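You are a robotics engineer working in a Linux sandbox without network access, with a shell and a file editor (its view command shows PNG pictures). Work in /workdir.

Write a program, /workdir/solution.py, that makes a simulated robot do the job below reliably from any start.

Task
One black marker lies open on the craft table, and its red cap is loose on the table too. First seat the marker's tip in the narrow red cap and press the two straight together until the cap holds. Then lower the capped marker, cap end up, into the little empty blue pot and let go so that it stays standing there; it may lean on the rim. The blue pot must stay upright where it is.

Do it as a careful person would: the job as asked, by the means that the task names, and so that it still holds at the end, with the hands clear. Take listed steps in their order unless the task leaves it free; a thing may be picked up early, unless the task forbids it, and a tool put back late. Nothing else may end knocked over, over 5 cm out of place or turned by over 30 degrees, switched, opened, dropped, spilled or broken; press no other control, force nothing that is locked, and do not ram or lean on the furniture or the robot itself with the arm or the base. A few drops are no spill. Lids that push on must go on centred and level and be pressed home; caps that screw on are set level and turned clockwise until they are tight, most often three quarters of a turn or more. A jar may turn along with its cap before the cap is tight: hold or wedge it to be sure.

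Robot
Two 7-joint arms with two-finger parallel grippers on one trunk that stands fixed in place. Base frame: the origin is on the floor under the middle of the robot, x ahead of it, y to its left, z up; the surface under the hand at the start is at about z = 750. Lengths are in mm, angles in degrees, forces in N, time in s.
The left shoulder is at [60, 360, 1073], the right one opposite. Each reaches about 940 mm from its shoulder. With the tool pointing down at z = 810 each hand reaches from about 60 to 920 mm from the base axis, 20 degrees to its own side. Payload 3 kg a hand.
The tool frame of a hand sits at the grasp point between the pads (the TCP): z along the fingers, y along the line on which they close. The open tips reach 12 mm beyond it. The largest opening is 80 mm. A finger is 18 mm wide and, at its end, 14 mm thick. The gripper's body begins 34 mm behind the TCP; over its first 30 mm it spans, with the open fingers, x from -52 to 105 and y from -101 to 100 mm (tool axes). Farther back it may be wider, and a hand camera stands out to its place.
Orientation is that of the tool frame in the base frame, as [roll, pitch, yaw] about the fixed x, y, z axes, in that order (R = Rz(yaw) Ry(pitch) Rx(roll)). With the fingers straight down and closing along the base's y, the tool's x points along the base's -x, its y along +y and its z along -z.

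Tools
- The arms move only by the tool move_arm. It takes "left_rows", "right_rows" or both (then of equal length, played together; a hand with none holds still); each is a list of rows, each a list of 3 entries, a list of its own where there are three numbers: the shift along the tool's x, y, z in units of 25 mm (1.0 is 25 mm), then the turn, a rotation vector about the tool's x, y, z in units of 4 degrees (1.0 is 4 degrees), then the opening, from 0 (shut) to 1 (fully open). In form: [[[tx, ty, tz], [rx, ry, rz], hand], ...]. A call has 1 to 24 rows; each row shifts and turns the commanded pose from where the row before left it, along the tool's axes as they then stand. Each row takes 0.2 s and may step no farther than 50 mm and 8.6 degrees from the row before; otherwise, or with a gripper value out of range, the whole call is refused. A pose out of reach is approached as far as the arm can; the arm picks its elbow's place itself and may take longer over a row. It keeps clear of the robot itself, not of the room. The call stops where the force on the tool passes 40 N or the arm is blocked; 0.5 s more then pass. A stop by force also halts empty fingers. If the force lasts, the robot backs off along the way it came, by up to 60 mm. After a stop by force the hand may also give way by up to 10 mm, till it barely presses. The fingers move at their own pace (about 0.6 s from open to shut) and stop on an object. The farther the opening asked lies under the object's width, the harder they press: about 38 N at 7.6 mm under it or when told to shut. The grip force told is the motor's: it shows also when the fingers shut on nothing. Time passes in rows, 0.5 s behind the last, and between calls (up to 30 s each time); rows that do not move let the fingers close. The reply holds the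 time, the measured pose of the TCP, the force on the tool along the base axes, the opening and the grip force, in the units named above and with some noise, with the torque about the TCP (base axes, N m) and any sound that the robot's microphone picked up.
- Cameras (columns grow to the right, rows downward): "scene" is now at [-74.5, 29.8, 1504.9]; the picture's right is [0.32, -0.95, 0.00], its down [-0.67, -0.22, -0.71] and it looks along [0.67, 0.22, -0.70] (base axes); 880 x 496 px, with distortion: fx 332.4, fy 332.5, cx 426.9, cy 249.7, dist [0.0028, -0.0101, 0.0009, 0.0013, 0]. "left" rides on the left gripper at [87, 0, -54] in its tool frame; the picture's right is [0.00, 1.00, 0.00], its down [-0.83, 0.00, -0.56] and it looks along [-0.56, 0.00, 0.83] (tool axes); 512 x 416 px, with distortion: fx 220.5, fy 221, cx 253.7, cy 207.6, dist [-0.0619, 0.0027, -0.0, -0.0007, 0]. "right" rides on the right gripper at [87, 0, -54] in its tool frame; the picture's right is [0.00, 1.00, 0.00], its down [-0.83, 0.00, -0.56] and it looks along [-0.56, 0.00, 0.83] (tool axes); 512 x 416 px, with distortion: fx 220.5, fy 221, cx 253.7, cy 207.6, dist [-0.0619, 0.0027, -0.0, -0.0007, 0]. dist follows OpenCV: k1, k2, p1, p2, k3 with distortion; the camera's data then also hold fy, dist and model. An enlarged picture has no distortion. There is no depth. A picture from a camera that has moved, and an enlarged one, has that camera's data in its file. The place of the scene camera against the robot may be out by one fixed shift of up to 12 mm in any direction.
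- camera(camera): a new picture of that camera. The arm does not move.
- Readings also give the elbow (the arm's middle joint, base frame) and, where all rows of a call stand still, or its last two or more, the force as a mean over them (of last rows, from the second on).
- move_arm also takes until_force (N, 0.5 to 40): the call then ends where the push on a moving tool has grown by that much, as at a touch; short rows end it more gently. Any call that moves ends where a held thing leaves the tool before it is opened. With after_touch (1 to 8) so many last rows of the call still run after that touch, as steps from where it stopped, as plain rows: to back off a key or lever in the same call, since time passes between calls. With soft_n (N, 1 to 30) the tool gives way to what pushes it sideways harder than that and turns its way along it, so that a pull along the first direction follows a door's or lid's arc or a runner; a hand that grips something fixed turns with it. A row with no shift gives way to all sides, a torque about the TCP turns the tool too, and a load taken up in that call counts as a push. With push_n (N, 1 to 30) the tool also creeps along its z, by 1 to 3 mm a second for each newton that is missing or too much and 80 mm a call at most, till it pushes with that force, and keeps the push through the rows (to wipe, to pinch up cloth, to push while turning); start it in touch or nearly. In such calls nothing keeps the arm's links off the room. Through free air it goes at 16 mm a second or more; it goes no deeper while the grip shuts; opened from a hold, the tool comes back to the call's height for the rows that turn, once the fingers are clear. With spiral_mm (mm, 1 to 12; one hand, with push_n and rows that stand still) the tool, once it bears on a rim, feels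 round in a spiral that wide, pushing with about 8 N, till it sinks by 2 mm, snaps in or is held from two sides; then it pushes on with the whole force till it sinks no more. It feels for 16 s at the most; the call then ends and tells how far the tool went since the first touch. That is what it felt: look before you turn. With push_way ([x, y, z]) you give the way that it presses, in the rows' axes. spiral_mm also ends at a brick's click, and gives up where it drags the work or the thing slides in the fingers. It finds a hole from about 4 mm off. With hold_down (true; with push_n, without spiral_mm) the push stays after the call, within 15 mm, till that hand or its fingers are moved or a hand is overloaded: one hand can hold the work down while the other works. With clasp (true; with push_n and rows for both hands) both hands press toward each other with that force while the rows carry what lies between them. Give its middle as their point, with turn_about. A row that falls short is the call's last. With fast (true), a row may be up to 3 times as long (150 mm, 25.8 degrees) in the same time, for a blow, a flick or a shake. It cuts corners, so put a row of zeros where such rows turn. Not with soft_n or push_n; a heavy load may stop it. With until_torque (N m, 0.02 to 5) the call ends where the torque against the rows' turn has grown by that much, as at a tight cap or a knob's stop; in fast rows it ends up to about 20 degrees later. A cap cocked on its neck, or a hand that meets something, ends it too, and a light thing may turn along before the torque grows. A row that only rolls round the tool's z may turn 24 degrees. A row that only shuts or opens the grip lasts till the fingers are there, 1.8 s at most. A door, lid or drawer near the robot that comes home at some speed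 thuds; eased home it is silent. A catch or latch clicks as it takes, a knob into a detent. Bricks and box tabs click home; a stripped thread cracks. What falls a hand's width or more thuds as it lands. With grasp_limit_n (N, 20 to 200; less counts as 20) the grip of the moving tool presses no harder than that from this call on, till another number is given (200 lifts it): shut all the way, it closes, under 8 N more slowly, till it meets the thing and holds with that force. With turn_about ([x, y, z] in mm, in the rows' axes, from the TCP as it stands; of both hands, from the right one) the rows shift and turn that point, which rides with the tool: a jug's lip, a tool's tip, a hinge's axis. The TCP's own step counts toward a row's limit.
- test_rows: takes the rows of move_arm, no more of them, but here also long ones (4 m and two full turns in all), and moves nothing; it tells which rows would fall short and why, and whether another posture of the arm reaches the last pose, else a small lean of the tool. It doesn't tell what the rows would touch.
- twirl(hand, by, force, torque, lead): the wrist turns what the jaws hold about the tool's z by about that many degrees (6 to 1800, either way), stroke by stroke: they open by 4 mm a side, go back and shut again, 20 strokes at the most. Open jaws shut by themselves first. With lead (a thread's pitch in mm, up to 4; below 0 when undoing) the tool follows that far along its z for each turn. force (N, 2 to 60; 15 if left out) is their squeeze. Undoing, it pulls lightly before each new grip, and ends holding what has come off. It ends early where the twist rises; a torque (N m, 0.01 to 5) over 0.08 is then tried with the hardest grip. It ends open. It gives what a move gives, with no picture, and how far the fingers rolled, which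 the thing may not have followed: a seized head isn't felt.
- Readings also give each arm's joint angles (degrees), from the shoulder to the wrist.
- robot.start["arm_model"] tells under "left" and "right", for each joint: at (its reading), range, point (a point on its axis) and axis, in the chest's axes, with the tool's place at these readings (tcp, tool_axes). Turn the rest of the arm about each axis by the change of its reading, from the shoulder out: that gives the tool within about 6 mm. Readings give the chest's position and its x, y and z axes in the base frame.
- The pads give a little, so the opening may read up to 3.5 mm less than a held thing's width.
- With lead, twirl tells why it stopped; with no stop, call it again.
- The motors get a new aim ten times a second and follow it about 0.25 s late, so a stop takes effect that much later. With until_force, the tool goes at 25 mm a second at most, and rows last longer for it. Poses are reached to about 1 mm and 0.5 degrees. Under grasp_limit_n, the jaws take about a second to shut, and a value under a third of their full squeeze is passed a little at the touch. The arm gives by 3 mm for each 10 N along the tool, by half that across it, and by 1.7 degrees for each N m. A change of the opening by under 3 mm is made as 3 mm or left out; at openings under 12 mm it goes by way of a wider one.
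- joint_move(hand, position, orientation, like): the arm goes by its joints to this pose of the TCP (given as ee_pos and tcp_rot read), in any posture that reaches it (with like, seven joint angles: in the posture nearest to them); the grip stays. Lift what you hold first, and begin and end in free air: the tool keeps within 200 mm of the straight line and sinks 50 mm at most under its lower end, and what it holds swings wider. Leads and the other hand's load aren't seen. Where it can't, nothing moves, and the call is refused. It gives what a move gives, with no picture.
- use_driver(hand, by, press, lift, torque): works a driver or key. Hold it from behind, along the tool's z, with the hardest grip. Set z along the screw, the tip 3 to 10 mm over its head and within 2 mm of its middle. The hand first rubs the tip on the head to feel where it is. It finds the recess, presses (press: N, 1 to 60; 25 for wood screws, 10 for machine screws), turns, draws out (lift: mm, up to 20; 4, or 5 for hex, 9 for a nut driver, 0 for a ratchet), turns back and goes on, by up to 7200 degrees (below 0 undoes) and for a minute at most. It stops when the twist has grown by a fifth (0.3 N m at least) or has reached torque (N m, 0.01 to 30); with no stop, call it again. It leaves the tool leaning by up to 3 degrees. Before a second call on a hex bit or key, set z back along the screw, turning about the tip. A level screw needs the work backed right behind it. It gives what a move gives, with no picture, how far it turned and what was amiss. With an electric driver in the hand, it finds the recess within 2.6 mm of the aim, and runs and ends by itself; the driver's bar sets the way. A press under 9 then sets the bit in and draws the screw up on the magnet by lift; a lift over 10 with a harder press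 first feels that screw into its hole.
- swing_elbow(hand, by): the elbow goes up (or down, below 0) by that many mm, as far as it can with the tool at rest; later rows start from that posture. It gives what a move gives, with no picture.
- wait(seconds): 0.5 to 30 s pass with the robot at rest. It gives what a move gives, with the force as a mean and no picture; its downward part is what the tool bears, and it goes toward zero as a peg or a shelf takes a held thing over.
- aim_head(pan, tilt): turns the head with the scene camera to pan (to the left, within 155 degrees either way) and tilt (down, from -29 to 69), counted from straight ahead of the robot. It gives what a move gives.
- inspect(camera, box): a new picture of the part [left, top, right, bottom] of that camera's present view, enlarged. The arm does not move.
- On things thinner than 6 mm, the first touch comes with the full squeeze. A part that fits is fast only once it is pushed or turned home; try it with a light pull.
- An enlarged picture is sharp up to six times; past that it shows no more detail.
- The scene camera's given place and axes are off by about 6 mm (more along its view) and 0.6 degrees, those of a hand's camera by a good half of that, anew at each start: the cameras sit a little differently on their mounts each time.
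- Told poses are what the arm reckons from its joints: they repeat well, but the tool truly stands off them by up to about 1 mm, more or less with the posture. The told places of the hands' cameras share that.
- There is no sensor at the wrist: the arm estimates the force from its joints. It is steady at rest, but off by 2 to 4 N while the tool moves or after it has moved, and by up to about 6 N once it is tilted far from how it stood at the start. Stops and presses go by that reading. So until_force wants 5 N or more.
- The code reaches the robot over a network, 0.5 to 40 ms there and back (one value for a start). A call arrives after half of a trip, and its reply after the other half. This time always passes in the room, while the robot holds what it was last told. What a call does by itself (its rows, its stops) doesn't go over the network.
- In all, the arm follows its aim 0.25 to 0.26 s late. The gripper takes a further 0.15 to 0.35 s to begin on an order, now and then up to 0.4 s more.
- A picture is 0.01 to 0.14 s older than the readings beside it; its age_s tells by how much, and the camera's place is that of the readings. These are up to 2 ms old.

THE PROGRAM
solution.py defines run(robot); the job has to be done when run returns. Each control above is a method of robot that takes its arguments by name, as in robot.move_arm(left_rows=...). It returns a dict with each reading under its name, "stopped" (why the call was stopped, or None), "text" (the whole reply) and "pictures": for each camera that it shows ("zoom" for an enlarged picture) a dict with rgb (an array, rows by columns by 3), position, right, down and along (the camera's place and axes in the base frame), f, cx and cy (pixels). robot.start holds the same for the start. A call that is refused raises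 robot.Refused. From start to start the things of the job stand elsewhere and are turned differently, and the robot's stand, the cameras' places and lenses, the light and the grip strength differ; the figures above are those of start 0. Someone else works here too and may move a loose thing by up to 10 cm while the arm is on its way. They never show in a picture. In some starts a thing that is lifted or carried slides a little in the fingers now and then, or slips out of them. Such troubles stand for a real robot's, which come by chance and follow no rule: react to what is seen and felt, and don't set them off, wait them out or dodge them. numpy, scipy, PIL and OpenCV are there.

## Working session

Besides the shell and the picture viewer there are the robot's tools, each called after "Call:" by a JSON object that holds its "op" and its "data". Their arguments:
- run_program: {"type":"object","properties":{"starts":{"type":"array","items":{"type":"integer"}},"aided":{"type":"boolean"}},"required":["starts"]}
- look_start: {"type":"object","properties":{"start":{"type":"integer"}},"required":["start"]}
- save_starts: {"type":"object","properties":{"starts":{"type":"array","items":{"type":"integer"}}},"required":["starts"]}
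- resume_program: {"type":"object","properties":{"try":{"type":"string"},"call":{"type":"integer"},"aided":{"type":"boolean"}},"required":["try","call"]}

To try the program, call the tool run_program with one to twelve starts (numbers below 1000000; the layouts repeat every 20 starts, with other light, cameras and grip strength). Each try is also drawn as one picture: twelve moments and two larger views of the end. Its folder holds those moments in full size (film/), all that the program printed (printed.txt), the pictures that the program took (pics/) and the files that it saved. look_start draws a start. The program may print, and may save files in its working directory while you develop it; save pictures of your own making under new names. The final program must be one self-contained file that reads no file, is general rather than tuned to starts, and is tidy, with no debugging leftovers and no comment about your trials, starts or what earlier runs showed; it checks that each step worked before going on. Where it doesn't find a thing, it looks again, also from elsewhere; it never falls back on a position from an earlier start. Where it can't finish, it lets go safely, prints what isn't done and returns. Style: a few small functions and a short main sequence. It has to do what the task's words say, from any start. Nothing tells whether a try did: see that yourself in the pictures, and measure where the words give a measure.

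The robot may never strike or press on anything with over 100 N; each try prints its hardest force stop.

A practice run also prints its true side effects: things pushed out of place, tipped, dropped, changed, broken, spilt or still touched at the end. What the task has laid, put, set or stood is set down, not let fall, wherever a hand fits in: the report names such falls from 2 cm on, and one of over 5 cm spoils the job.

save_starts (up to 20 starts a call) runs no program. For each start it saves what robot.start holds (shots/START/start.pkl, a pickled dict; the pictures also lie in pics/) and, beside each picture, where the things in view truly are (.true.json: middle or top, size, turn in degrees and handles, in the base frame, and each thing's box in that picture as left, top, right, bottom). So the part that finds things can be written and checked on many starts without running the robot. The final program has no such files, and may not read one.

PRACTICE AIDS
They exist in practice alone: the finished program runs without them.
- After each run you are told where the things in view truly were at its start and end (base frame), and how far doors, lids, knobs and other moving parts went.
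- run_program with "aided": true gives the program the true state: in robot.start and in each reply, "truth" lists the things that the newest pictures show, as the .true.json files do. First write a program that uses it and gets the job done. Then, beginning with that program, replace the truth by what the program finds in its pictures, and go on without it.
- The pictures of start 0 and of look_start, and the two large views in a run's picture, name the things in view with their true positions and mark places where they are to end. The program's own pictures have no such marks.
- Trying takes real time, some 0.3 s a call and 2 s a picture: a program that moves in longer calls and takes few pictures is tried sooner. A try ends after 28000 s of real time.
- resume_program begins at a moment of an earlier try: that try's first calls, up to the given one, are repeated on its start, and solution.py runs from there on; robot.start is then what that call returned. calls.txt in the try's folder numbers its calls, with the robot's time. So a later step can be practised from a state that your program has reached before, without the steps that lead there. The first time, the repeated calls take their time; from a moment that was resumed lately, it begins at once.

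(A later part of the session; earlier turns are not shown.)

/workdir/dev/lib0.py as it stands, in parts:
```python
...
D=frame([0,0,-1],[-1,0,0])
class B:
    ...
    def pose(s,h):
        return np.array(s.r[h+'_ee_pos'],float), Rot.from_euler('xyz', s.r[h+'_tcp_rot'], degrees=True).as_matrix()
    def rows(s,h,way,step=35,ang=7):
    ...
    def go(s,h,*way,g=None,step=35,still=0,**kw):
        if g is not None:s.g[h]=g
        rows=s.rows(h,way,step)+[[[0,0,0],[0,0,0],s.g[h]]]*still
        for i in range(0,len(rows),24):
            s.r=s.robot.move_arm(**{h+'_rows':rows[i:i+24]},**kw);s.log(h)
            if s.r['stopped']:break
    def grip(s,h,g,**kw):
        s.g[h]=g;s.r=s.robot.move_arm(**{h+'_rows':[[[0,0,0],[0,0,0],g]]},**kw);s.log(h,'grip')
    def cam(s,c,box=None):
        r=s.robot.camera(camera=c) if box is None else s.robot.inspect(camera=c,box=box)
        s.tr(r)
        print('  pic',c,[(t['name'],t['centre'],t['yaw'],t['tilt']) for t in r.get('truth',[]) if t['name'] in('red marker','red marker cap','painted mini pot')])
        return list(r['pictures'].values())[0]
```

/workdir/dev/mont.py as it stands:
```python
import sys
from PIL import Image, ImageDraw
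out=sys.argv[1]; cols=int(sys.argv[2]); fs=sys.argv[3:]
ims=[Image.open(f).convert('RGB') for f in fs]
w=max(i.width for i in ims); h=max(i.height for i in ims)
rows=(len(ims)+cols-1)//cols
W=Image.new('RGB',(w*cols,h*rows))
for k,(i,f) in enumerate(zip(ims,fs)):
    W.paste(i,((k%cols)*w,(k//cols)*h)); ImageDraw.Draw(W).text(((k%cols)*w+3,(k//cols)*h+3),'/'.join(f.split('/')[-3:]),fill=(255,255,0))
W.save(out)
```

Call:
{"op": "run_program", "data": {"starts": [4], "aided": true}}

```text
start 4: the program ran to its end; ended at 31 s after 26 calls; force stops 0; side effects: marker red/cap is still touched; marker red is still touched; picture: runs/004_start4/film.png
truly, at the start (base frame, mm): red marker middle [520.0, 57.0, 756.0], turned 180.0 degrees; painted mini pot middle [739.0, -186.0, 770.0], turned 147.0 degrees; red marker cap middle [518.0, 150.0, 770.0], turned 180.0 degrees; statice sprig middle [741.0, 149.0, 793.0], turned 180.0 degrees; small cotton boll middle [737.0, 159.0, 788.0], turned 180.0 degrees; bunny tail middle [754.0, 173.0, 799.0], turned 180.0 degrees; lemon yellow marker cap middle [780.0, 243.0, 838.0], turned -175.0 degrees; cotton boll middle [748.0, 187.0, 791.0], turned 180.0 degrees; grey marker cap middle [793.0, 214.0, 845.0], turned -116.0 degrees; seed head middle [756.0, 146.0, 794.0], turned 180.0 degrees; white marker cap middle [788.0, 269.0, 839.0], turned 165.0 degrees; straw flower middle [770.0, 154.0, 799.0], turned 180.0 degrees; mint marker cap middle [806.0, 198.0, 842.0], turned -126.0 degrees; royal blue marker cap middle [816.0, 236.0, 858.0], turned 3.0 degrees; paper blossom middle [775.0, 191.0, 793.0], turned 180.0 degrees; berry sprig middle [777.0, 165.0, 795.0], turned 180.0 degrees
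truly, at the end (base frame, mm): red marker middle [500.0, 0.0, 880.0], turned 2.0 degrees; painted mini pot middle [739.0, -186.0, 770.0], turned 147.0 degrees; red marker cap middle [501.0, 0.0, 959.0], turned 180.0 degrees; statice sprig middle [741.0, 149.0, 793.0], turned 180.0 degrees; small cotton boll middle [737.0, 159.0, 788.0], turned 180.0 degrees; flat-back gem middle [739.0, 133.0, 752.0], turned 180.0 degrees; seed head middle [756.0, 146.0, 794.0], turned 180.0 degrees; bunny tail middle [754.0, 173.0, 799.0], turned 180.0 degrees; straw flower middle [770.0, 154.0, 799.0], turned 180.0 degrees; dried flower pot middle [762.0, 162.0, 770.0], turned 180.0 degrees; cotton boll middle [748.0, 187.0, 791.0], turned 180.0 degrees; berry sprig middle [777.0, 165.0, 795.0], turned 180.0 degrees; paper blossom middle [775.0, 191.0, 793.0], turned 180.0 degrees; grey marker cap middle [793.0, 214.0, 845.0], turned -116.0 degrees; mint marker cap middle [806.0, 198.0, 842.0], turned -126.0 degrees; lemon yellow marker cap middle [780.0, 243.0, 838.0], turned -175.0 degrees
1 -10  25 -47]  
 left 17.5 [520.0, 26.8, 762.1] [-179.9, -0.1, 90.4] F [1.0, -0.4, -1.1] w 36.5 0.0 q [ 28  35   7 121 -10  25 -47] stopped in row 6 (left hand): the force on the tool changed by as much as was asked; the commanded pose now lies on the row's line, as far along as the tool got {'stopped in row 6 (left hand)': "the force on the tool changed by as much as was asked; the commanded pose now lies on the row's line, as far along as the tool got"}
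 left 18.2 [519.7, 26.9, 763.2] [-179.9, -0.1, 89.8] F [0.9, 0.0, -1.5] w 36.5 0.0 q [ 28  35   7 121 -10  25 -47]  
grip left 19.3 [519.6, 26.9, 763.2] [179.6, 0.0, 89.8] F [0.8, 0.2, -1.0] w 11.5 35.3 q [ 28  35   7 121 -10  24 -47]  
  pic left [('red marker', [520.0, 57.0, 756.0], 180.0, 90), ('painted mini pot', [739.0, -186.0, 770.0], 147.0, 0), ('red marker cap', [499.0, -220.0, 837.0], 180.0, 0)]
 left 24.8 [501.2, 33.7, 850.1] [-153.2, -41.9, -154.2] F [-3.0, -1.0, 0.1] w 11.5 35.8 q [ 16  26   9 122  60  54  14]  
 left 27.1 [500.7, 7.5, 850.1] [95.8, -89.8, -5.8] F [-3.8, 0.3, 0.9] w 11.5 36.2 q [  3  38  16 127 103  76  14]  
  pic left [('red marker', [500.0, 0.0, 880.0], 2.0, 0), ('painted mini pot', [739.0, -186.0, 770.0], 147.0, 0), ('red marker cap', [499.0, -220.0, 837.0], 180.0, 0)]
 right 29.5 [499.8, 0.0, 985.1] [-180.0, 0.0, -180.0] F [0.3, 0.2, -0.1] w 14.1 36.0 q [ 18  10  22 120  -5  51  43]  
  pic left [('red marker', [500.0, 0.0, 880.0], 2.0, 0), ('painted mini pot', [739.0, -186.0, 770.0], 147.0, 0), ('red marker cap', [499.0, 0.0, 973.0], 180.0, 0)]
  pic right [('red marker', [500.0, 0.0, 880.0], 2.0, 0), ('painted mini pot', [739.0, -186.0, 770.0], 147.0, 0), ('red marker cap', [499.0, 0.0, 973.0], 180.0, 0)]
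 right 30.7 [501.5, -0.3, 971.3] [-180.0, 0.0, -180.0] F [-0.3, 0.5, 0.7] w 14.1 37.0 q [ 18  11  21 121  -5  49  43]  
  pic left [('red marker', [500.0, 0.0, 880.0], 2.0, 0), ('painted mini pot', [739.0, -186.0, 770.0], 147.0, 0), ('red marker cap', [501.0, 0.0, 959.0], 180.0, 0)]
  pic right [('red marker', [500.0, 0.0, 880.0], 2.0, 0), ('painted mini pot', [739.0, -186.0, 770.0], 147.0, 0), ('red marker cap', [501.0, 0.0, 959.0], 180.0, 0)]
  pic left [('red marker', [500.0, 0.0, 880.0], 2.0, 0), ('painted mini pot', [739.0, -186.0, 770.0], 147.0, 0), ('red marker cap', [501.0, 0.0, 959.0], 180.0, 0)]
  pic right [('red marker', [500.0, 0.0, 880.0], 2.0, 0), ('painted mini pot', [739.0, -186.0, 770.0], 147.0, 0), ('red marker cap', [501.0, 0.0, 959.0], 180.0, 0)]
```

```bash
cd /workdir/runs/004_start4; cat calls.txt | tail -8 | tr '\n' ';'; cd pics; Z=($(ls *_zoom.png)); python3 ../../../dev/mont.py /tmp/m.png 4 ${Z[@]} $(ls *_left.png | tail -2) $(ls *_right.png | tail -1)
```

```text
19 29.5 s move_arm;20 29.5 s camera;21 29.6 s camera;22 30.7 s move_arm;23 30.7 s camera;24 30.7 s camera;25 30.8 s inspect;26 30.8 s inspect;
```

View /tmp/m.png

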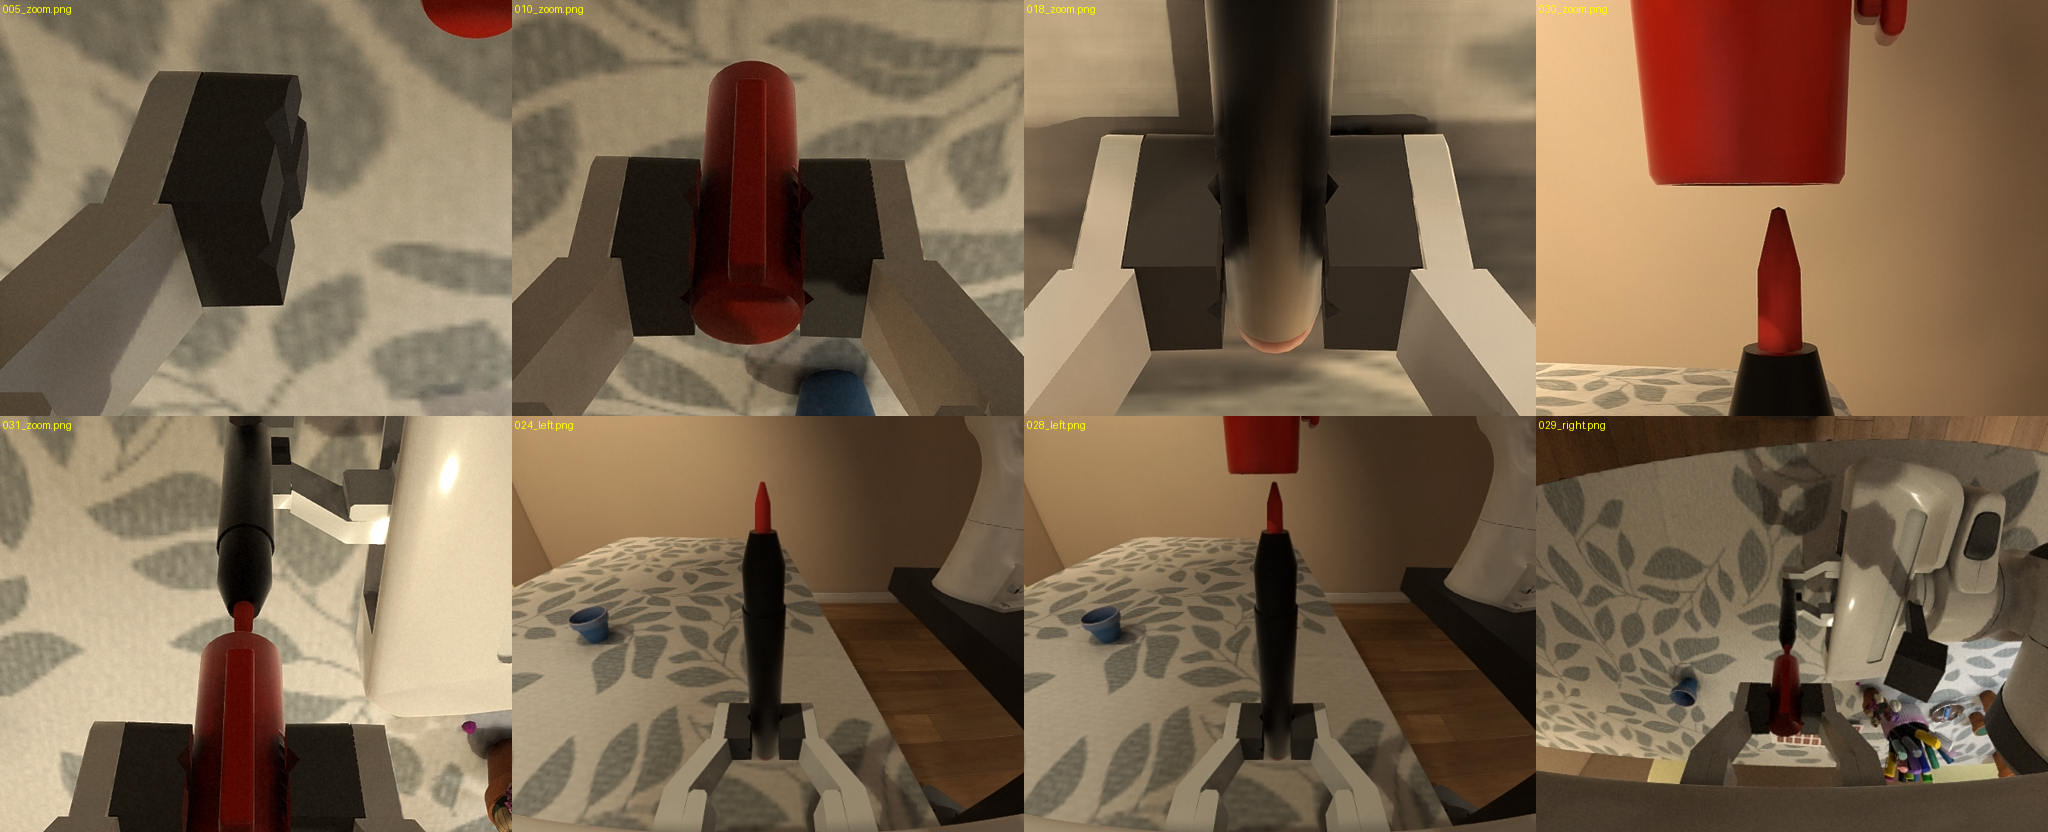

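```bash
cd /workdir; cat > dev/e1.py <<'EOF'
def run(robot):
    b=B(robot)
    b.r=robot.wait(seconds=.5)
    def st(d,**kw):
        b.r=robot.move_arm(right_rows=[[[0,0,d/25],[0,0,0],0]]+[[[0,0,0],[0,0,0],0]]*2,**kw)
        r=b.r;print(d,r['right_ee_pos'],r['left_ee_pos'],r['right_contact_force'],r['left_contact_force'],r.get('heard',''),r['stopped'] or '')
        return r['right_contact_force'][2]
    st(10);st(5)
    for i in range(22):
        f=st(1.5)
        if f>24:break
    b.cam('left');b.cam('right',[190,170,320,300])
    for i in range(14):
        f=st(-1.5)
    b.cam('left');b.cam('right',[190,170,320,300])
EOF
cat dev/lib0.py dev/e1.py > solution.py
```

```text
(no output)
```

Call:
{"op": "resume_program", "data": {"try": "004_start4", "call": 22, "aided": true}}

```text
start 4: the program ran to its end; ended at 75 s after 43 calls; force stops 0; side effects: marker red/cap is still touched; marker red is still touched; picture: runs/005_start4/film.png
truly, at the start (base frame, mm): red marker middle [520.0, 57.0, 756.0], turned 180.0 degrees; painted mini pot middle [739.0, -186.0, 770.0], turned 147.0 degrees; red marker cap middle [518.0, 150.0, 770.0], turned 180.0 degrees; statice sprig middle [741.0, 149.0, 793.0], turned 180.0 degrees; small cotton boll middle [737.0, 159.0, 788.0], turned 180.0 degrees; bunny tail middle [754.0, 173.0, 799.0], turned 180.0 degrees; lemon yellow marker cap middle [780.0, 243.0, 838.0], turned -175.0 degrees; cotton boll middle [748.0, 187.0, 791.0], turned 180.0 degrees; grey marker cap middle [793.0, 214.0, 845.0], turned -116.0 degrees; seed head middle [756.0, 146.0, 794.0], turned 180.0 degrees; white marker cap middle [788.0, 269.0, 839.0], turned 165.0 degrees; straw flower middle [770.0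, 154.0, 799.0], turned 180.0 degrees; mint marker cap middle [806.0, 198.0, 842.0], turned -126.0 degrees; royal blue marker cap middle [816.0, 236.0, 858.0], turned 3.0 degrees; paper blossom middle [775.0, 191.0, 793.0], turned 180.0 degrees; berry sprig middle [777.0, 165.0, 795.0], turned 180.0 degrees
truly, at the end (base frame, mm): red marker middle [501.0, 0.0, 880.0], turned 2.0 degrees; painted mini pot middle [739.0, -186.0, 770.0], turned 147.0 degrees; red marker cap middle [500.0, 0.0, 932.0], turned 180.0 degrees; statice sprig middle [741.0, 149.0, 793.0], turned 180.0 degrees; small cotton boll middle [737.0, 159.0, 788.0], turned 180.0 degrees; seed head middle [756.0, 146.0, 794.0], turned 180.0 degrees; bunny tail middle [754.0, 173.0, 799.0], turned 180.0 degrees; straw flower middle [770.0, 154.0, 799.0], turned 180.0 degrees; dried flower pot middle [762.0, 162.0, 770.0], turned 180.0 degrees; cotton boll middle [748.0, 187.0, 791.0], turned 180.0 degrees; berry sprig middle [777.0, 165.0, 795.0], turned 180.0 degrees; paper blossom middle [775.0, 191.0, 793.0], turned 180.0 degrees; grey marker cap middle [793.0, 214.0, 845.0], turned -116.0 degrees; mint marker cap middle [806.0, 198.0, 842.0], turned -126.0 degrees; lemon yellow marker cap middle [780.0, 243.0, 838.0], turned -175.0 degrees; lemon yellow marker middle [804.0, 226.0, 801.0], turned -175.0 degrees
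501.1, 0.1, 937.7] [501.0, 7.7, 847.2] [-2.8, 0.4, 10.9] [-1.0, -1.6, -7.2]  
1.5 [501.3, 0.2, 937.3] [501.1, 7.9, 846.8] [-3.0, 0.4, 12.0] [-0.8, -1.4, -8.3]  
1.5 [501.7, 0.7, 936.7] [501.1, 8.3, 846.1] [-3.0, 0.1, 13.8] [-0.3, -1.3, -10.3]  
1.5 [501.7, 0.8, 936.0] [501.1, 8.5, 845.6] [-2.6, 0.9, 15.7] [0.1, -1.3, -11.7]  
1.5 [502.4, 1.0, 935.3] [501.1, 8.6, 844.9] [-3.4, 0.6, 17.0] [0.6, -1.4, -13.0]  
1.5 [502.0, 1.1, 934.0] [501.1, 8.7, 844.5] [-3.7, 1.7, 17.4] [1.3, -1.0, -14.6] snap 
1.5 [502.3, 0.9, 933.6] [501.0, 8.7, 844.2] [-4.7, 1.0, 19.4] [1.9, -1.6, -15.7]  
1.5 [502.1, 1.1, 932.8] [500.9, 8.9, 843.6] [-4.8, 0.7, 20.0] [1.4, -1.4, -18.0]  
  pic left [('red marker', [501.0, 2.0, 874.0], 2.0, 2), ('painted mini pot', [739.0, -186.0, 770.0], 147.0, 0), ('red marker cap', [501.0, 1.0, 921.0], -180.0, 2)]
  pic right [('red marker', [501.0, 2.0, 874.0], 2.0, 2), ('painted mini pot', [739.0, -186.0, 770.0], 147.0, 0), ('red marker cap', [501.0, 1.0, 921.0], -180.0, 2)]
-1.5 [502.2, 0.9, 933.6] [500.8, 8.7, 844.2] [-3.8, 0.5, 17.6] [0.6, -1.1, -16.2]  
-1.5 [502.3, 0.9, 933.9] [500.9, 8.6, 844.5] [-3.4, -0.6, 16.9] [0.8, -1.1, -15.8]  
-1.5 [502.0, 1.0, 934.7] [500.8, 8.7, 845.2] [-2.4, 0.3, 13.6] [0.1, -0.6, -13.5]  
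-1.5 [502.0, 0.9, 935.1] [500.9, 8.6, 845.7] [-3.1, 0.4, 12.8] [-0.1, -0.6, -12.1]  
-1.5 [502.1, 0.4, 936.1] [500.7, 8.2, 846.6] [-2.7, 0.9, 10.3] [-0.8, -0.2, -11.2]  
-1.5 [502.2, 0.2, 936.6] [501.0, 7.8, 847.2] [-2.6, 1.4, 9.9] [-0.4, -0.2, -9.7]  
-1.5 [502.1, 0.1, 937.8] [501.1, 7.5, 848.6] [-2.0, 0.9, 7.8] [-1.5, -0.5, -8.8]  
-1.5 [501.9, -0.2, 938.3] [501.0, 7.2, 849.0] [-1.9, 2.5, 5.5] [-2.0, -1.3, -6.7]  
-1.5 [502.0, -0.3, 938.7] [501.1, 7.1, 849.4] [-1.7, 1.0, 4.1] [-2.1, -1.5, -4.1]  
-1.5 [501.9, -0.0, 938.9] [501.1, 7.2, 849.7] [-0.8, 2.0, 2.4] [-2.6, -1.2, -2.5]  
-1.5 [501.5, 0.0, 939.5] [501.1, 7.2, 850.2] [-1.0, 1.6, -2.0] [-2.9, -0.8, 1.0]  
-1.5 [501.4, 0.1, 939.7] [501.1, 7.2, 850.4] [-1.0, 1.5, -3.7] [-3.0, -0.8, 2.7]  
-1.5 [501.6, -0.1, 940.9] [500.9, 6.8, 851.5] [-0.9, 0.9, -7.6] [-3.3, -0.5, 6.2]  
-1.5 [501.7, -0.2, 944.2] [501.0, 7.4, 849.9] [0.8, 0.0, 0.1] [-2.7, -0.3, 1.4] pop 
  pic left [('red marker', [501.0, 0.0, 880.0], 2.0, 0), ('painted mini pot', [739.0, -186.0, 770.0], 147.0, 0), ('red marker cap', [500.0, 0.0, 932.0], 180.0, 2)]
  pic right [('red marker', [501.0, 0.0, 880.0], 2.0, 0), ('painted mini pot', [739.0, -186.0, 770.0], 147.0, 0), ('red marker cap', [500.0, 0.0, 932.0], 180.0, 2)]
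```

```bash
cd /workdir/runs/005_start4; head -20 printed.txt | cut -c1-140; cd pics; python3 ../../../dev/mont.py /tmp/m.png 4 $(ls *.png | tail -4)
```

```text
10 [501.5, -0.5, 961.5] [500.8, 7.4, 850.1] [0.3, 0.8, 0.7] [-3.0, -0.6, 1.4]  
5 [501.4, -0.2, 956.0] [501.0, 7.3, 850.0] [-1.1, 1.2, 2.6] [-1.7, -1.7, 0.8]  
1.5 [501.0, -0.1, 954.4] [500.8, 7.3, 850.1] [-1.2, 1.3, 1.3] [-2.3, -1.6, 1.5]  
1.5 [500.9, -0.1, 953.2] [500.8, 7.4, 850.1] [-0.4, 0.0, 1.5] [-2.7, -1.5, 1.5]  
1.5 [501.2, 0.0, 951.5] [501.0, 7.4, 850.0] [-1.3, 0.3, 1.8] [-2.3, -1.8, 1.4]  
1.5 [501.1, 0.0, 950.8] [500.8, 7.4, 850.0] [-1.1, -0.4, 1.5] [-2.8, -1.6, 1.5]  
1.5 [500.7, 0.1, 948.6] [500.8, 7.4, 850.1] [-0.4, -0.1, 1.5] [-3.1, -1.6, 1.8]  
1.5 [501.1, 0.1, 947.1] [500.8, 7.4, 850.1] [-0.5, 0.7, 0.8] [-3.0, -1.1, 2.0]  
1.5 [501.2, -0.1, 946.2] [500.8, 7.4, 850.0] [0.1, -0.2, 1.7] [-3.3, -1.1, 1.8]  
1.5 [501.1, -0.9, 944.3] [500.9, 7.1, 850.1] [-0.5, 1.6, 0.9] [-2.0, -1.8, 1.5]  
1.5 [500.8, -0.5, 943.2] [500.9, 7.3, 850.0] [-0.9, 0.7, 2.0] [-2.4, -1.3, 1.4]  
1.5 [501.2, -0.5, 941.0] [501.2, 7.3, 850.1] [-2.6, 1.2, 1.6] [-1.5, -1.2, 1.4]  
1.5 [501.1, 0.1, 940.1] [501.2, 7.5, 849.3] [-2.1, 0.4, 4.1] [-0.9, -1.0, -0.4]  
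1.5 [501.5, 0.1, 939.6] [501.4, 7.7, 848.9] [-3.0, 0.5, 6.3] [-0.7, -1.1, -2.1]  
1.5 [501.1, 0.3, 938.7] [501.0, 7.7, 848.4] [-2.5, -0.2, 7.4] [-0.9, -1.0, -3.6]  
1.5 [501.4, -0.2, 938.4] [501.2, 7.6, 847.8] [-2.6, 1.0, 8.9] [-1.1, -1.6, -5.6]  
1.5 [501.1, 0.1, 937.7] [501.0, 7.7, 847.2] [-2.8, 0.4, 10.9] [-1.0, -1.6, -7.2]  
1.5 [501.3, 0.2, 937.3] [501.1, 7.9, 846.8] [-3.0, 0.4, 12.0] [-0.8, -1.4, -8.3]  
1.5 [501.7, 0.7, 936.7] [501.1, 8.3, 846.1] [-3.0, 0.1, 13.8] [-0.3, -1.3, -10.3]  
1.5 [501.7, 0.8, 936.0] [501.1, 8.5, 845.6] [-2.6, 0.9, 15.7] [0.1, -1.3, -11.7]  
```

View /tmp/m.png

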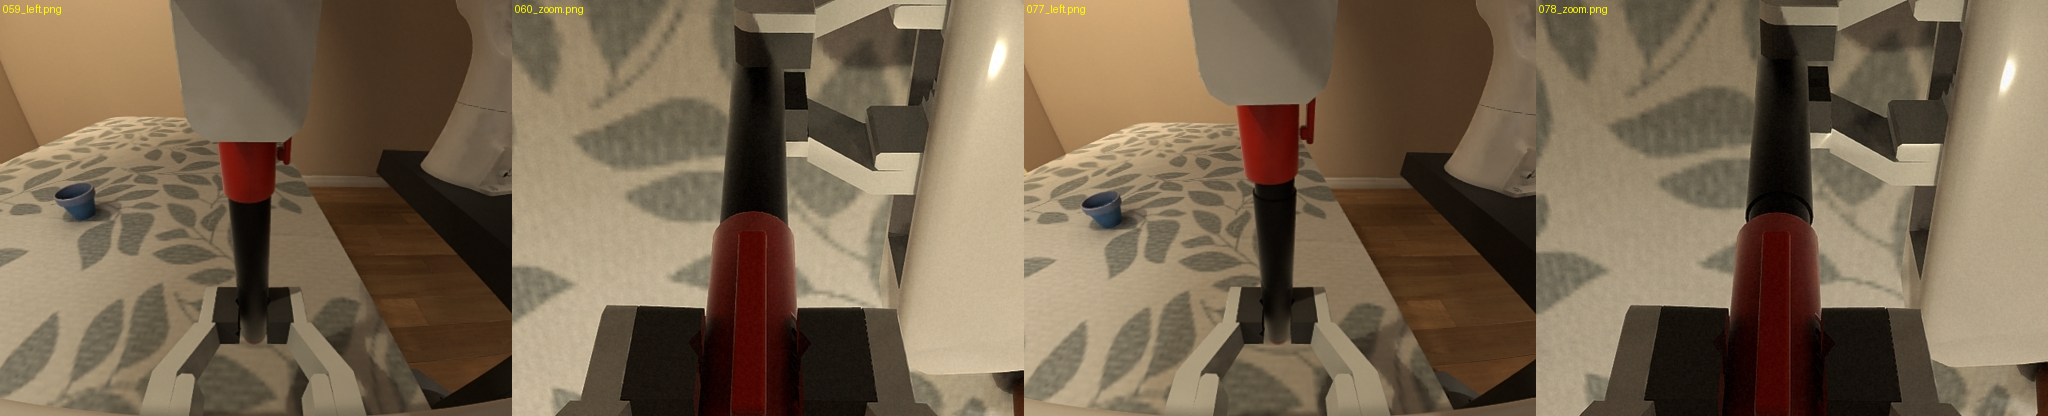

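```bash
cd /workdir
cat > dev/e1.py <<'EOF'
def run(robot):
    b=B(robot)
    def st(d,n=1,**kw):
        b.r=robot.move_arm(right_rows=[[[0,0,d/25/n],[0,0,0],0]]*n+[[[0,0,0],[0,0,0],0]]*2,**kw)
        r=b.r;print(d,r['right_ee_pos'],r['left_ee_pos'],r['right_contact_force'],r['left_contact_force'],r.get('heard',''),r['stopped'] or '')
        return r['right_contact_force'][2]
    f0=b.r['right_contact_force'][2]
    st(28,7)
    f=st(24,12,until_force=22)
    for i in range(4):
        f=st(-(f-f0)*.7,4)
        if abs(f-f0)<1:break
    b.grip('left',.6)
    p,L=b.pose('left')
    b.go('left',(p+[0,120,0],L),(p+[0,250,80],L))
    pot=np.array(b.T['painted mini pot']['centre'])
    b.cam('right');b.cam('right',[190,130,320,300])
    b.go('right',([pot[0],pot[1],930],D))
    b.cam('right');b.cam('right',[190,100,320,230]); b.cam('scene')
EOF
cat dev/lib0.py dev/e1.py > solution.py
```

```text
(no output)
```

Call:
{"op": "resume_program", "data": {"try": "004_start4", "call": 22, "aided": true}}

```text
start 4: the program ran to its end; ended at 47 s after 13 calls; force stops 0; side effects: marker red/cap is still touched; picture: runs/006_start4/film.png
truly, at the start (base frame, mm): red marker middle [520.0, 57.0, 756.0], turned 180.0 degrees; painted mini pot middle [739.0, -186.0, 770.0], turned 147.0 degrees; red marker cap middle [518.0, 150.0, 770.0], turned 180.0 degrees; statice sprig middle [741.0, 149.0, 793.0], turned 180.0 degrees; small cotton boll middle [737.0, 159.0, 788.0], turned 180.0 degrees; bunny tail middle [754.0, 173.0, 799.0], turned 180.0 degrees; lemon yellow marker cap middle [780.0, 243.0, 838.0], turned -175.0 degrees; cotton boll middle [748.0, 187.0, 791.0], turned 180.0 degrees; grey marker cap middle [793.0, 214.0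, 845.0], turned -116.0 degrees; seed head middle [756.0, 146.0, 794.0], turned 180.0 degrees; white marker cap middle [788.0, 269.0, 839.0], turned 165.0 degrees; straw flower middle [770.0, 154.0, 799.0], turned 180.0 degrees; mint marker cap middle [806.0, 198.0, 842.0], turned -126.0 degrees; royal blue marker cap middle [816.0, 236.0, 858.0], turned 3.0 degrees; paper blossom middle [775.0, 191.0, 793.0], turned 180.0 degrees; berry sprig middle [777.0, 165.0, 795.0], turned 180.0 degrees
truly, at the end (base frame, mm): red marker middle [737.0, -185.0, 871.0], turned 3.0 degrees; painted mini pot middle [739.0, -186.0, 770.0], turned 147.0 degrees; red marker cap middle [737.0, -186.0, 918.0], turned -180.0 degrees; small cotton boll middle [737.0, 159.0, 788.0], turned 180.0 degrees; cotton boll middle [748.0, 187.0, 791.0], turned 180.0 degrees; statice sprig middle [741.0, 149.0, 793.0], turned 180.0 degrees; lemon yellow marker cap middle [780.0, 243.0, 838.0], turned -175.0 degrees; bunny tail middle [754.0, 173.0, 799.0], turned 180.0 degrees; white marker cap middle [788.0, 269.0, 839.0], turned 165.0 degrees; grey marker cap middle [793.0, 214.0, 845.0], turned -116.0 degrees; paper blossom middle [775.0, 191.0, 793.0], turned 180.0 degrees; straw flower middle [770.0, 154.0, 799.0], turned 180.0 degrees; dried flower pot middle [762.0, 162.0, 770.0], turned 180.0 degrees; berry sprig middle [777.0, 165.0, 795.0], turned 180.0 degrees; flat-back gem middle [739.0, 133.0, 752.0], turned 180.0 degrees; mint marker cap middle [806.0, 198.0, 842.0], turned -126.0 degrees
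28 [501.0, -0.4, 943.6] [500.9, 7.4, 849.7] [-0.5, 0.7, 1.6] [-3.5, -0.4, 1.3]  
24 [501.8, 0.7, 932.3] [500.6, 9.3, 843.5] [1.4, 0.5, 1.8] [-3.7, -2.0, 1.9] snap stopped in row 12 (right hand): the force on the tool changed by as much as was asked; the commanded pose now lies on the row's line, as far along as the tool got
-0.77 [501.6, -0.2, 933.0] [500.6, 8.3, 843.5] [1.8, 2.5, -0.9] [-4.3, -3.8, 4.0]  
1.1199999999999999 [501.6, 0.0, 932.5] [500.7, 8.7, 843.1] [1.5, 2.3, -0.4] [-4.3, -3.8, 3.7]  
0.77 [501.9, 0.1, 932.1] [500.7, 8.7, 842.8] [1.0, 2.2, 1.2] [-3.9, -3.9, 2.6]  
grip left 42.5 [500.9, 9.6, 842.7] [113.4, -88.7, -23.3] F [-3.9, -1.8, 3.3] w 48.3 0.0 q [  3  38  16 126 103  76  14]  
 left 44.8 [500.6, 260.4, 923.1] [117.5, -88.7, -27.4] F [-2.8, -2.5, 1.2] w 48.3 0.0 q [-16  23   1 135  76  94  23]  
  pic right [('red marker', [501.0, 0.0, 872.0], 3.0, 2), ('painted mini pot', [739.0, -186.0, 770.0], 147.0, 0), ('red marker cap', [500.0, 0.0, 919.0], -180.0, 2)]
  pic right [('red marker', [501.0, 0.0, 872.0], 3.0, 2), ('painted mini pot', [739.0, -186.0, 770.0], 147.0, 0), ('red marker cap', [500.0, 0.0, 919.0], -180.0, 2)]
 right 47.2 [738.5, -186.1, 930.3] [179.8, -0.2, -180.0] F [-0.3, 0.9, -0.2] w 14.1 35.9 q [ 5 36 12 89 -8 56 19]  
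  pic right [('red marker', [737.0, -185.0, 871.0], 3.0, 2), ('painted mini pot', [739.0, -186.0, 770.0], 147.0, 0), ('red marker cap', [737.0, -186.0, 918.0], -180.0, 2)]
  pic right [('red marker', [737.0, -185.0, 871.0], 3.0, 2), ('painted mini pot', [739.0, -186.0, 770.0], 147.0, 0), ('red marker cap', [737.0, -186.0, 918.0], -180.0, 2)]
  pic scene [('red marker', [737.0, -185.0, 871.0], 3.0, 2), ('painted mini pot', [739.0, -186.0, 770.0], 147.0, 0), ('red marker cap', [737.0, -186.0, 918.0], -180.0, 2)]
```

```bash
cd /workdir/runs/006_start4; tail -4 calls.txt; cd pics; python3 ../../../dev/mont.py /tmp/m.png 4 $(ls *.png | tail -5 | head -4); cd /workdir; cat > dev/e1.py <<'EOF'
def run(robot):
    b=B(robot)
    p,R=b.pose('right')
    b.go('right',(p+[1.5,0,-45],D),step=10)
    b.go('right',(p+[1.5,0,-68],D),step=2,until_force=5)
    b.cam('right')
    b.grip('right',.8)
    for i in range(2):
        robot.wait(seconds=1);b.cam('right')
    p,R=b.pose('right')
    b.go('right',(p+[0,0,60],D))
    b.cam('right',[170,130,340,300])
    print([t for t in b.T.values() if t['name'] in('red marker','painted mini pot')])
EOF
cat dev/lib0.py dev/e1.py > solution.py
```

```text
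32 47.2 s move_arm
33 47.2 s camera
34 47.2 s inspect
35 47.3 s camera
```

View /tmp/m.png

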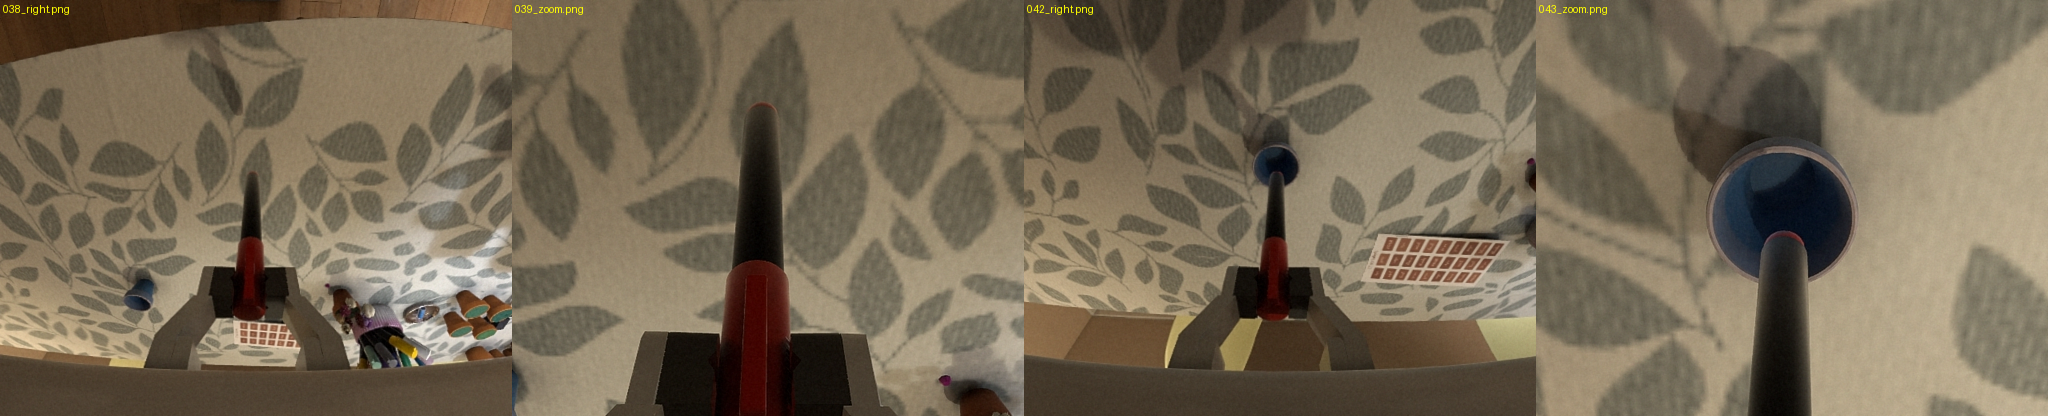

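Call:
{"op": "resume_program", "data": {"try": "006_start4", "call": 32, "aided": true}}

```text
start 4: the program ran to its end; ended at 57 s after 10 calls; force stops 0; side effects: none; picture: runs/007_start4/film.png
truly, at the start (base frame, mm): red marker middle [520.0, 57.0, 756.0], turned 180.0 degrees; painted mini pot middle [739.0, -186.0, 770.0], turned 147.0 degrees; red marker cap middle [518.0, 150.0, 770.0], turned 180.0 degrees; statice sprig middle [741.0, 149.0, 793.0], turned 180.0 degrees; small cotton boll middle [737.0, 159.0, 788.0], turned 180.0 degrees; bunny tail middle [754.0, 173.0, 799.0], turned 180.0 degrees; lemon yellow marker cap middle [780.0, 243.0, 838.0], turned -175.0 degrees; cotton boll middle [748.0, 187.0, 791.0], turned 180.0 degrees; grey marker cap middle [793.0, 214.0, 845.0], turned -116.0 degrees; seed head middle [756.0, 146.0, 794.0], turned 180.0 degrees; white marker cap middle [788.0, 269.0, 839.0], turned 165.0 degrees; straw flower middle [770.0, 154.0, 799.0], turned 180.0 degrees; mint marker cap middle [806.0, 198.0, 842.0], turned -126.0 degrees; royal blue marker cap middle [816.0, 236.0, 858.0], turned 3.0 degrees; paper blossom middle [775.0, 191.0, 793.0], turned 180.0 degrees; berry sprig middle [777.0, 165.0, 795.0], turned 180.0 degrees
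truly, at the end (base frame, mm): red marker middle [760.0, -186.0, 802.0], turned 14.0 degrees; painted mini pot middle [739.0, -186.0, 770.0], turned 147.0 degrees; red marker cap middle [785.0, -186.0, 842.0], turned -169.0 degrees; small cotton boll middle [737.0, 159.0, 788.0], turned 180.0 degrees; cotton boll middle [748.0, 187.0, 791.0], turned 180.0 degrees; statice sprig middle [741.0, 149.0, 793.0], turned 180.0 degrees; lemon yellow marker cap middle [780.0, 243.0, 838.0], turned -175.0 degrees; bunny tail middle [754.0, 173.0, 799.0], turned 180.0 degrees; white marker cap middle [788.0, 269.0, 839.0], turned 165.0 degrees; grey marker cap middle [793.0, 214.0, 845.0], turned -116.0 degrees; paper blossom middle [775.0, 191.0, 793.0], turned 180.0 degrees; straw flower middle [770.0, 154.0, 799.0], turned 180.0 degrees; dried flower pot middle [762.0, 162.0, 770.0], turned 180.0 degrees; berry sprig middle [777.0, 165.0, 795.0], turned 180.0 degrees; flat-back gem middle [739.0, 133.0, 752.0], turned 180.0 degrees; mint marker cap middle [806.0, 198.0, 842.0], turned -126.0 degrees
 right 48.7 [740.7, -186.1, 886.1] [180.0, 0.4, -180.0] F [0.8, -0.2, 1.0] w 14.1 35.8 q [ 6 39 11 90 -9 51 19]  
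 right 51.4 [740.6, -185.7, 869.3] [-179.6, -0.1, 180.0] F [-0.7, -0.1, 2.4] w 14.1 36.3 q [ 6 41 10 89 -9 51 20] stopped in row 11 (right hand): the force on the tool changed by as much as was asked; the commanded pose now lies on the row's line, as far along as the tool got {'stopped in row 11 (right hand)': "the force on the tool changed by as much as was asked; the commanded pose now lies on the row's line, as far along as the tool got"}
  pic right [('red marker', [739.0, -186.0, 810.0], 3.0, 2), ('painted mini pot', [739.0, -186.0, 770.0], 147.0, 0), ('red marker cap', [739.0, -186.0, 857.0], -180.0, 2)]
grip right 52.6 [739.6, -186.0, 869.0] [-179.6, -0.2, 180.0] F [1.1, 0.4, -0.7] w 64.0 0.0 q [ 6 41 10 90 -9 51 20]  
  pic right [('red marker', [760.0, -186.0, 802.0], 14.0, 33), ('painted mini pot', [739.0, -186.0, 770.0], 147.0, 0), ('red marker cap', [785.0, -186.0, 842.0], -169.0, 33)]
  pic right [('red marker', [760.0, -186.0, 802.0], 14.0, 33), ('painted mini pot', [739.0, -186.0, 770.0], 147.0, 0), ('red marker cap', [785.0, -186.0, 842.0], -169.0, 33)]
 right 56.6 [739.4, -186.2, 929.0] [180.0, 0.3, 180.0] F [-0.2, 0.4, 0.6] w 64.0 0.0 q [ 6 35 11 89 -8 56 19]  
  pic right [('red marker', [760.0, -186.0, 802.0], 14.0, 33), ('painted mini pot', [739.0, -186.0, 770.0], 147.0, 0), ('red marker cap', [785.0, -186.0, 842.0], -169.0, 33)]
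[{'name': 'red marker', 'centre': [760.0, -186.0, 802.0], 'size': [13.0, 13.0, 114.0], 'yaw': 14.0, 'tilt': 33, 'foot_top_z': [750.0, 854.0]}, {'name': 'painted mini pot', 'centre': [739.0, -186.0, 770.0], 'size': [47.0, 47.0, 40.0], 'yaw': 147.0, 'tilt': 0, 'foot_top_z': [750.0, 790.0]}]
```

```bash
cd /workdir
cat runs/003_start2/calls.txt | tail -6; cat > dev/e1.py <<'EOF'
def att(head,tilt=0):
    return Rot.from_euler('z',head,degrees=True).as_matrix()@D@Rot.from_euler('y',tilt,degrees=True).as_matrix()
def run(robot):
    b=B(robot)
    b.g['right']=.5
    p,L=b.pose('left')
    b.go('left',([430,400,900],L))
    b.cam('right');c=np.array(b.T['red marker cap']['centre'])
    def zoom(P,half=30):
        pic=b.cam('right');d=P-pic['position'];z=d@pic['along']
        n=np.array([d@pic['right'],d@pic['down']])/z;n*=1+pic['dist'][0]*(n@n)
        u=n*pic['f']+[pic['cx'],pic['cy']];h=half/z*pic['f']
        b.cam('right',[int(u[0]-h),int(max(0,u[1]-h)),int(u[0]+h),int(u[1]+h)])
    b.go('right',(c+[87,0,80],D));zoom(c)
    b.go('right',(c+[0,0,40],att(-45)));zoom(c)
    b.go('right',(c+[0,0,60],att(45)),(c+[0,0,40],att(135)));zoom(c)
    print(b.T['red marker cap'],att(0,40))
    for hd in (135,225):
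      print(robot.test_rows(right_rows=b.rows('right',[(c+[0,0,40],att(hd)),(c+[0,0,10],att(hd,40))],step=100,ang=30)))
    print(robot.test_rows(right_rows=b.rows('right',[(c+[400,300,40],att(135))],step=100,ang=30)))
EOF
cat dev/lib0.py dev/e1.py > solution.py
```

```text
15 25.4 s camera
16 27.5 s move_arm
17 27.5 s camera
18 27.5 s camera
19 27.6 s camera
20 27.6 s test_rows
```

Call:
{"op": "resume_program", "data": {"try": "003_start2", "call": 17, "aided": true}}

```text
start 2: the program ran to its end; ended at 40 s after 15 calls; force stops 0; side effects: marker red is still touched; picture: runs/008_start2/film.png
truly, at the start (base frame, mm): red marker middle [520.0, 107.0, 756.0], turned 180.0 degrees; painted mini pot middle [634.0, -211.0, 770.0], turned 152.0 degrees; lemon yellow marker cap middle [780.0, 293.0, 838.0], turned -175.0 degrees; grey marker cap middle [793.0, 264.0, 845.0], turned -116.0 degrees; white marker cap middle [788.0, 319.0, 839.0], turned 165.0 degrees; royal blue marker cap middle [816.0, 286.0, 858.0], turned 3.0 degrees; bunny tail middle [754.0, 223.0, 799.0], turned 180.0 degrees; mint marker cap middle [806.0, 248.0, 842.0], turned -126.0 degrees; statice sprig middle [741.0, 199.0, 793.0], turned 180.0 degrees; lilac marker cap middle [820.0, 273.0, 858.0], turned 160.0 degrees; cotton boll middle [748.0, 237.0, 791.0], turned 180.0 degrees; small cotton boll middle [737.0, 209.0, 788.0], turned 180.0 degrees; straw flower middle [770.0, 204.0, 799.0], turned 180.0 degrees; ivory marker cap middle [828.0, 296.0, 857.0], turned 30.0 degrees; red marker cap middle [518.0, 200.0, 770.0], turned 180.0 degrees; seed head middle [756.0, 196.0, 794.0], turned 180.0 degrees
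truly, at the end (base frame, mm): red marker middle [430.0, 390.0, 929.0], turned -2.0 degrees; painted mini pot middle [634.0, -211.0, 770.0], turned 152.0 degrees; red marker cap middle [501.0, -45.0, 756.0], turned 135.0 degrees; statice sprig middle [741.0, 199.0, 793.0], turned 180.0 degrees; straw flower middle [770.0, 204.0, 799.0], turned 180.0 degrees; dried flower pot middle [762.0, 212.0, 770.0], turned 180.0 degrees; bunny tail middle [754.0, 223.0, 799.0], turned 180.0 degrees; lemon yellow marker cap middle [780.0, 293.0, 838.0], turned -175.0 degrees; cotton boll middle [748.0, 237.0, 791.0], turned 180.0 degrees; white marker cap middle [788.0, 319.0, 839.0], turned 165.0 degrees; clay-filled pot middle [779.0, 467.0, 770.0], turned 30.0 degrees; grey marker cap middle [793.0, 264.0, 845.0], turned -116.0 degrees; pale pink marker cap middle [812.0, 336.0, 840.0], turned 7.0 degrees; paper blossom middle [775.0, 241.0, 793.0], turned 180.0 degrees; royal blue marker cap middle [816.0, 286.0, 858.0], turned 3.0 degrees; white marker middle [801.0, 293.0, 801.0], turned 165.0 degrees
would fall short': 'row 3, 4, 5 (row 3: the arm is stretched; short by 39.0 mm and 0.0 degrees; no clear posture reaches the last pose from here)', 'truth': [{'name': 'red marker', 'centre': [430.0, 390.0, 929.0], 'size': [13.0, 13.0, 114.0], 'yaw': -2.0, 'tilt': 2, 'foot_top_z': [872.0, 987.0]}, {'name': 'painted mini pot', 'centre': [634.0, -211.0, 770.0], 'size': [47.0, 47.0, 40.0], 'yaw': 152.0, 'tilt': 0, 'foot_top_z': [750.0, 790.0]}, {'name': 'red marker cap', 'centre': [501.0, -45.0, 756.0], 'size': [18.0, 14.0, 40.0], 'yaw': 135.0, 'tilt': 90, 'foot_top_z': [745.0, 767.0]}, {'name': 'statice sprig', 'centre': [741.0, 199.0, 793.0], 'size': [22.0, 16.0, 29.0], 'yaw':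 180.0, 'tilt': 0, 'foot_top_z': [779.0, 807.0]}, {'name': 'small cotton boll', 'centre': [737.0, 209.0, 788.0], 'size': [24.0, 14.0, 19.0], 'yaw': 180.0, 'tilt': 0, 'foot_top_z': [779.0, 798.0]}, {'name': 'straw flower', 'centre': [770.0, 204.0, 799.0], 'size': [15.0, 14.0, 41.0], 'yaw': 180.0, 'tilt': 0, 'foot_top_z': [779.0, 820.0]}, {'name': 'dried flower pot', 'centre': [762.0, 212.0, 770.0], 'size': [46.0, 46.0, 40.0], 'yaw': 180.0, 'tilt': 0, 'foot_top_z': [750.0, 790.0]}, {'name': 'bunny tail', 'centre': [754.0, 223.0, 799.0], 'size': [12.0, 14.0, 40.0], 'yaw': 180.0, 'tilt': 0, 'foot_top_z': [779.0, 818.0]}, {'name': 'lemon yellow marker cap', 'centre': [780.0, 293.0, 838.0], 'size': [18.0, 14.0, 40.0], 'yaw': -175.0, 'tilt': 36, 'foot_top_z': [815.0, 861.0]}, {'name': 'cotton boll', 'centre': [748.0, 237.0, 791.0], 'size': [18.0, 26.0, 25.0], 'yaw': 180.0, 'tilt': 0, 'foot_top_z': [779.0, 803.0]}, {'name': 'white marker cap', 'centre': [788.0, 319.0, 839.0], 'size': [18.0, 14.0, 40.0], 'yaw': 165.0, 'tilt': 36, 'foot_top_z': [816.0, 861.0]}, {'name': 'clay-filled pot', 'centre': [779.0, 467.0, 770.0], 'size': [47.0, 47.0, 40.0], 'yaw': 30.0, 'tilt': 0, 'foot_top_z': [750.0, 790.0]}, {'name': 'grey marker cap', 'centre': [793.0, 264.0, 845.0], 'size': [18.0, 14.0, 40.0], 'yaw': -116.0, 'tilt': 30, 'foot_top_z': [822.0, 867.0]}, {'name': 'pale pink marker cap', 'centre': [812.0, 336.0, 840.0], 'size': [18.0, 14.0, 40.0], 'yaw': 7.0, 'tilt': 35, 'foot_top_z': [819.0, 862.0]}, {'name': 'paper blossom', 'centre': [775.0, 241.0, 793.0], 'size': [22.0, 29.0, 28.0], 'yaw': 180.0, 'tilt': 0, 'foot_top_z': [779.0, 807.0]}, {'name': 'royal blue marker cap', 'centre': [816.0, 286.0, 858.0], 'size': [18.0, 14.0, 40.0], 'yaw': 3.0, 'tilt': 3, 'foot_top_z': [838.0, 879.0]}],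 'pictures': {}}
```

```bash
cd /workdir/runs/008_start2; grep -v "pic " printed.txt | sed "s/'truth'.*//" | cut -c1-330; cd pics; python3 ../../../dev/mont.py /tmp/m.png 3 $(ls *zoom.png)
```

```text
 left 30.4 [429.2, 399.7, 899.3] [51.2, -89.9, 38.6] F [1.0, -1.0, -1.5] w 11.2 24.1 q [-27  28  -9 133  58 104  15]  
 right 32.2 [588.2, -45.5, 836.3] [-180.0, -0.1, -180.0] F [0.6, -0.6, 1.1] w 40.0 0.1 q [ 18  31  13 113 -11  37  38]  
 right 34.1 [500.8, -45.1, 795.4] [179.9, 0.0, 134.9] F [-0.6, -0.4, -1.1] w 40.0 0.0 q [ 31  27   4 128  -4  25  84]  
 right 39.5 [501.1, -45.1, 799.2] [-179.9, 0.0, -58.6] F [0.4, -0.4, -0.3] w 40.0 0.1 q [ -2  33  34 126 -37  31 -61]  
 right 40.4 [501.0, -44.6, 796.6] [179.8, -0.4, -45.0] F [0.7, -0.3, -1.0] w 40.0 0.0 q [ -3  34  36 126 -40  32 -72]  
{'name': 'red marker cap', 'centre': [501.0, -45.0, 756.0], 'size': [18.0, 14.0, 40.0], 'yaw': 135.0, 'tilt': 90, 'foot_top_z': [745.0, 767.0]} [[-0.8  0.  -0.6]
 [ 0.   1.   0. ]
 [ 0.6  0.  -0.8]]
{'stopped': None, 'text': 'every row is in reach', 'every row is in reach': '', 
{'stopped': None, 'text': 'every row is in reach', 'every row is in reach': '', 
{'stopped': None, 'text': 'right hand would fall short: row 3, 4, 5 (row 3: the arm is stretched; short by 39.0 mm and 0.0 degrees; no clear posture reaches the last pose from here)', 'right hand would fall short': 'row 3, 4, 5 (row 3: the arm is stretched; short by 39.0 mm and 0.0 degrees; no clear posture reaches the last pose
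```

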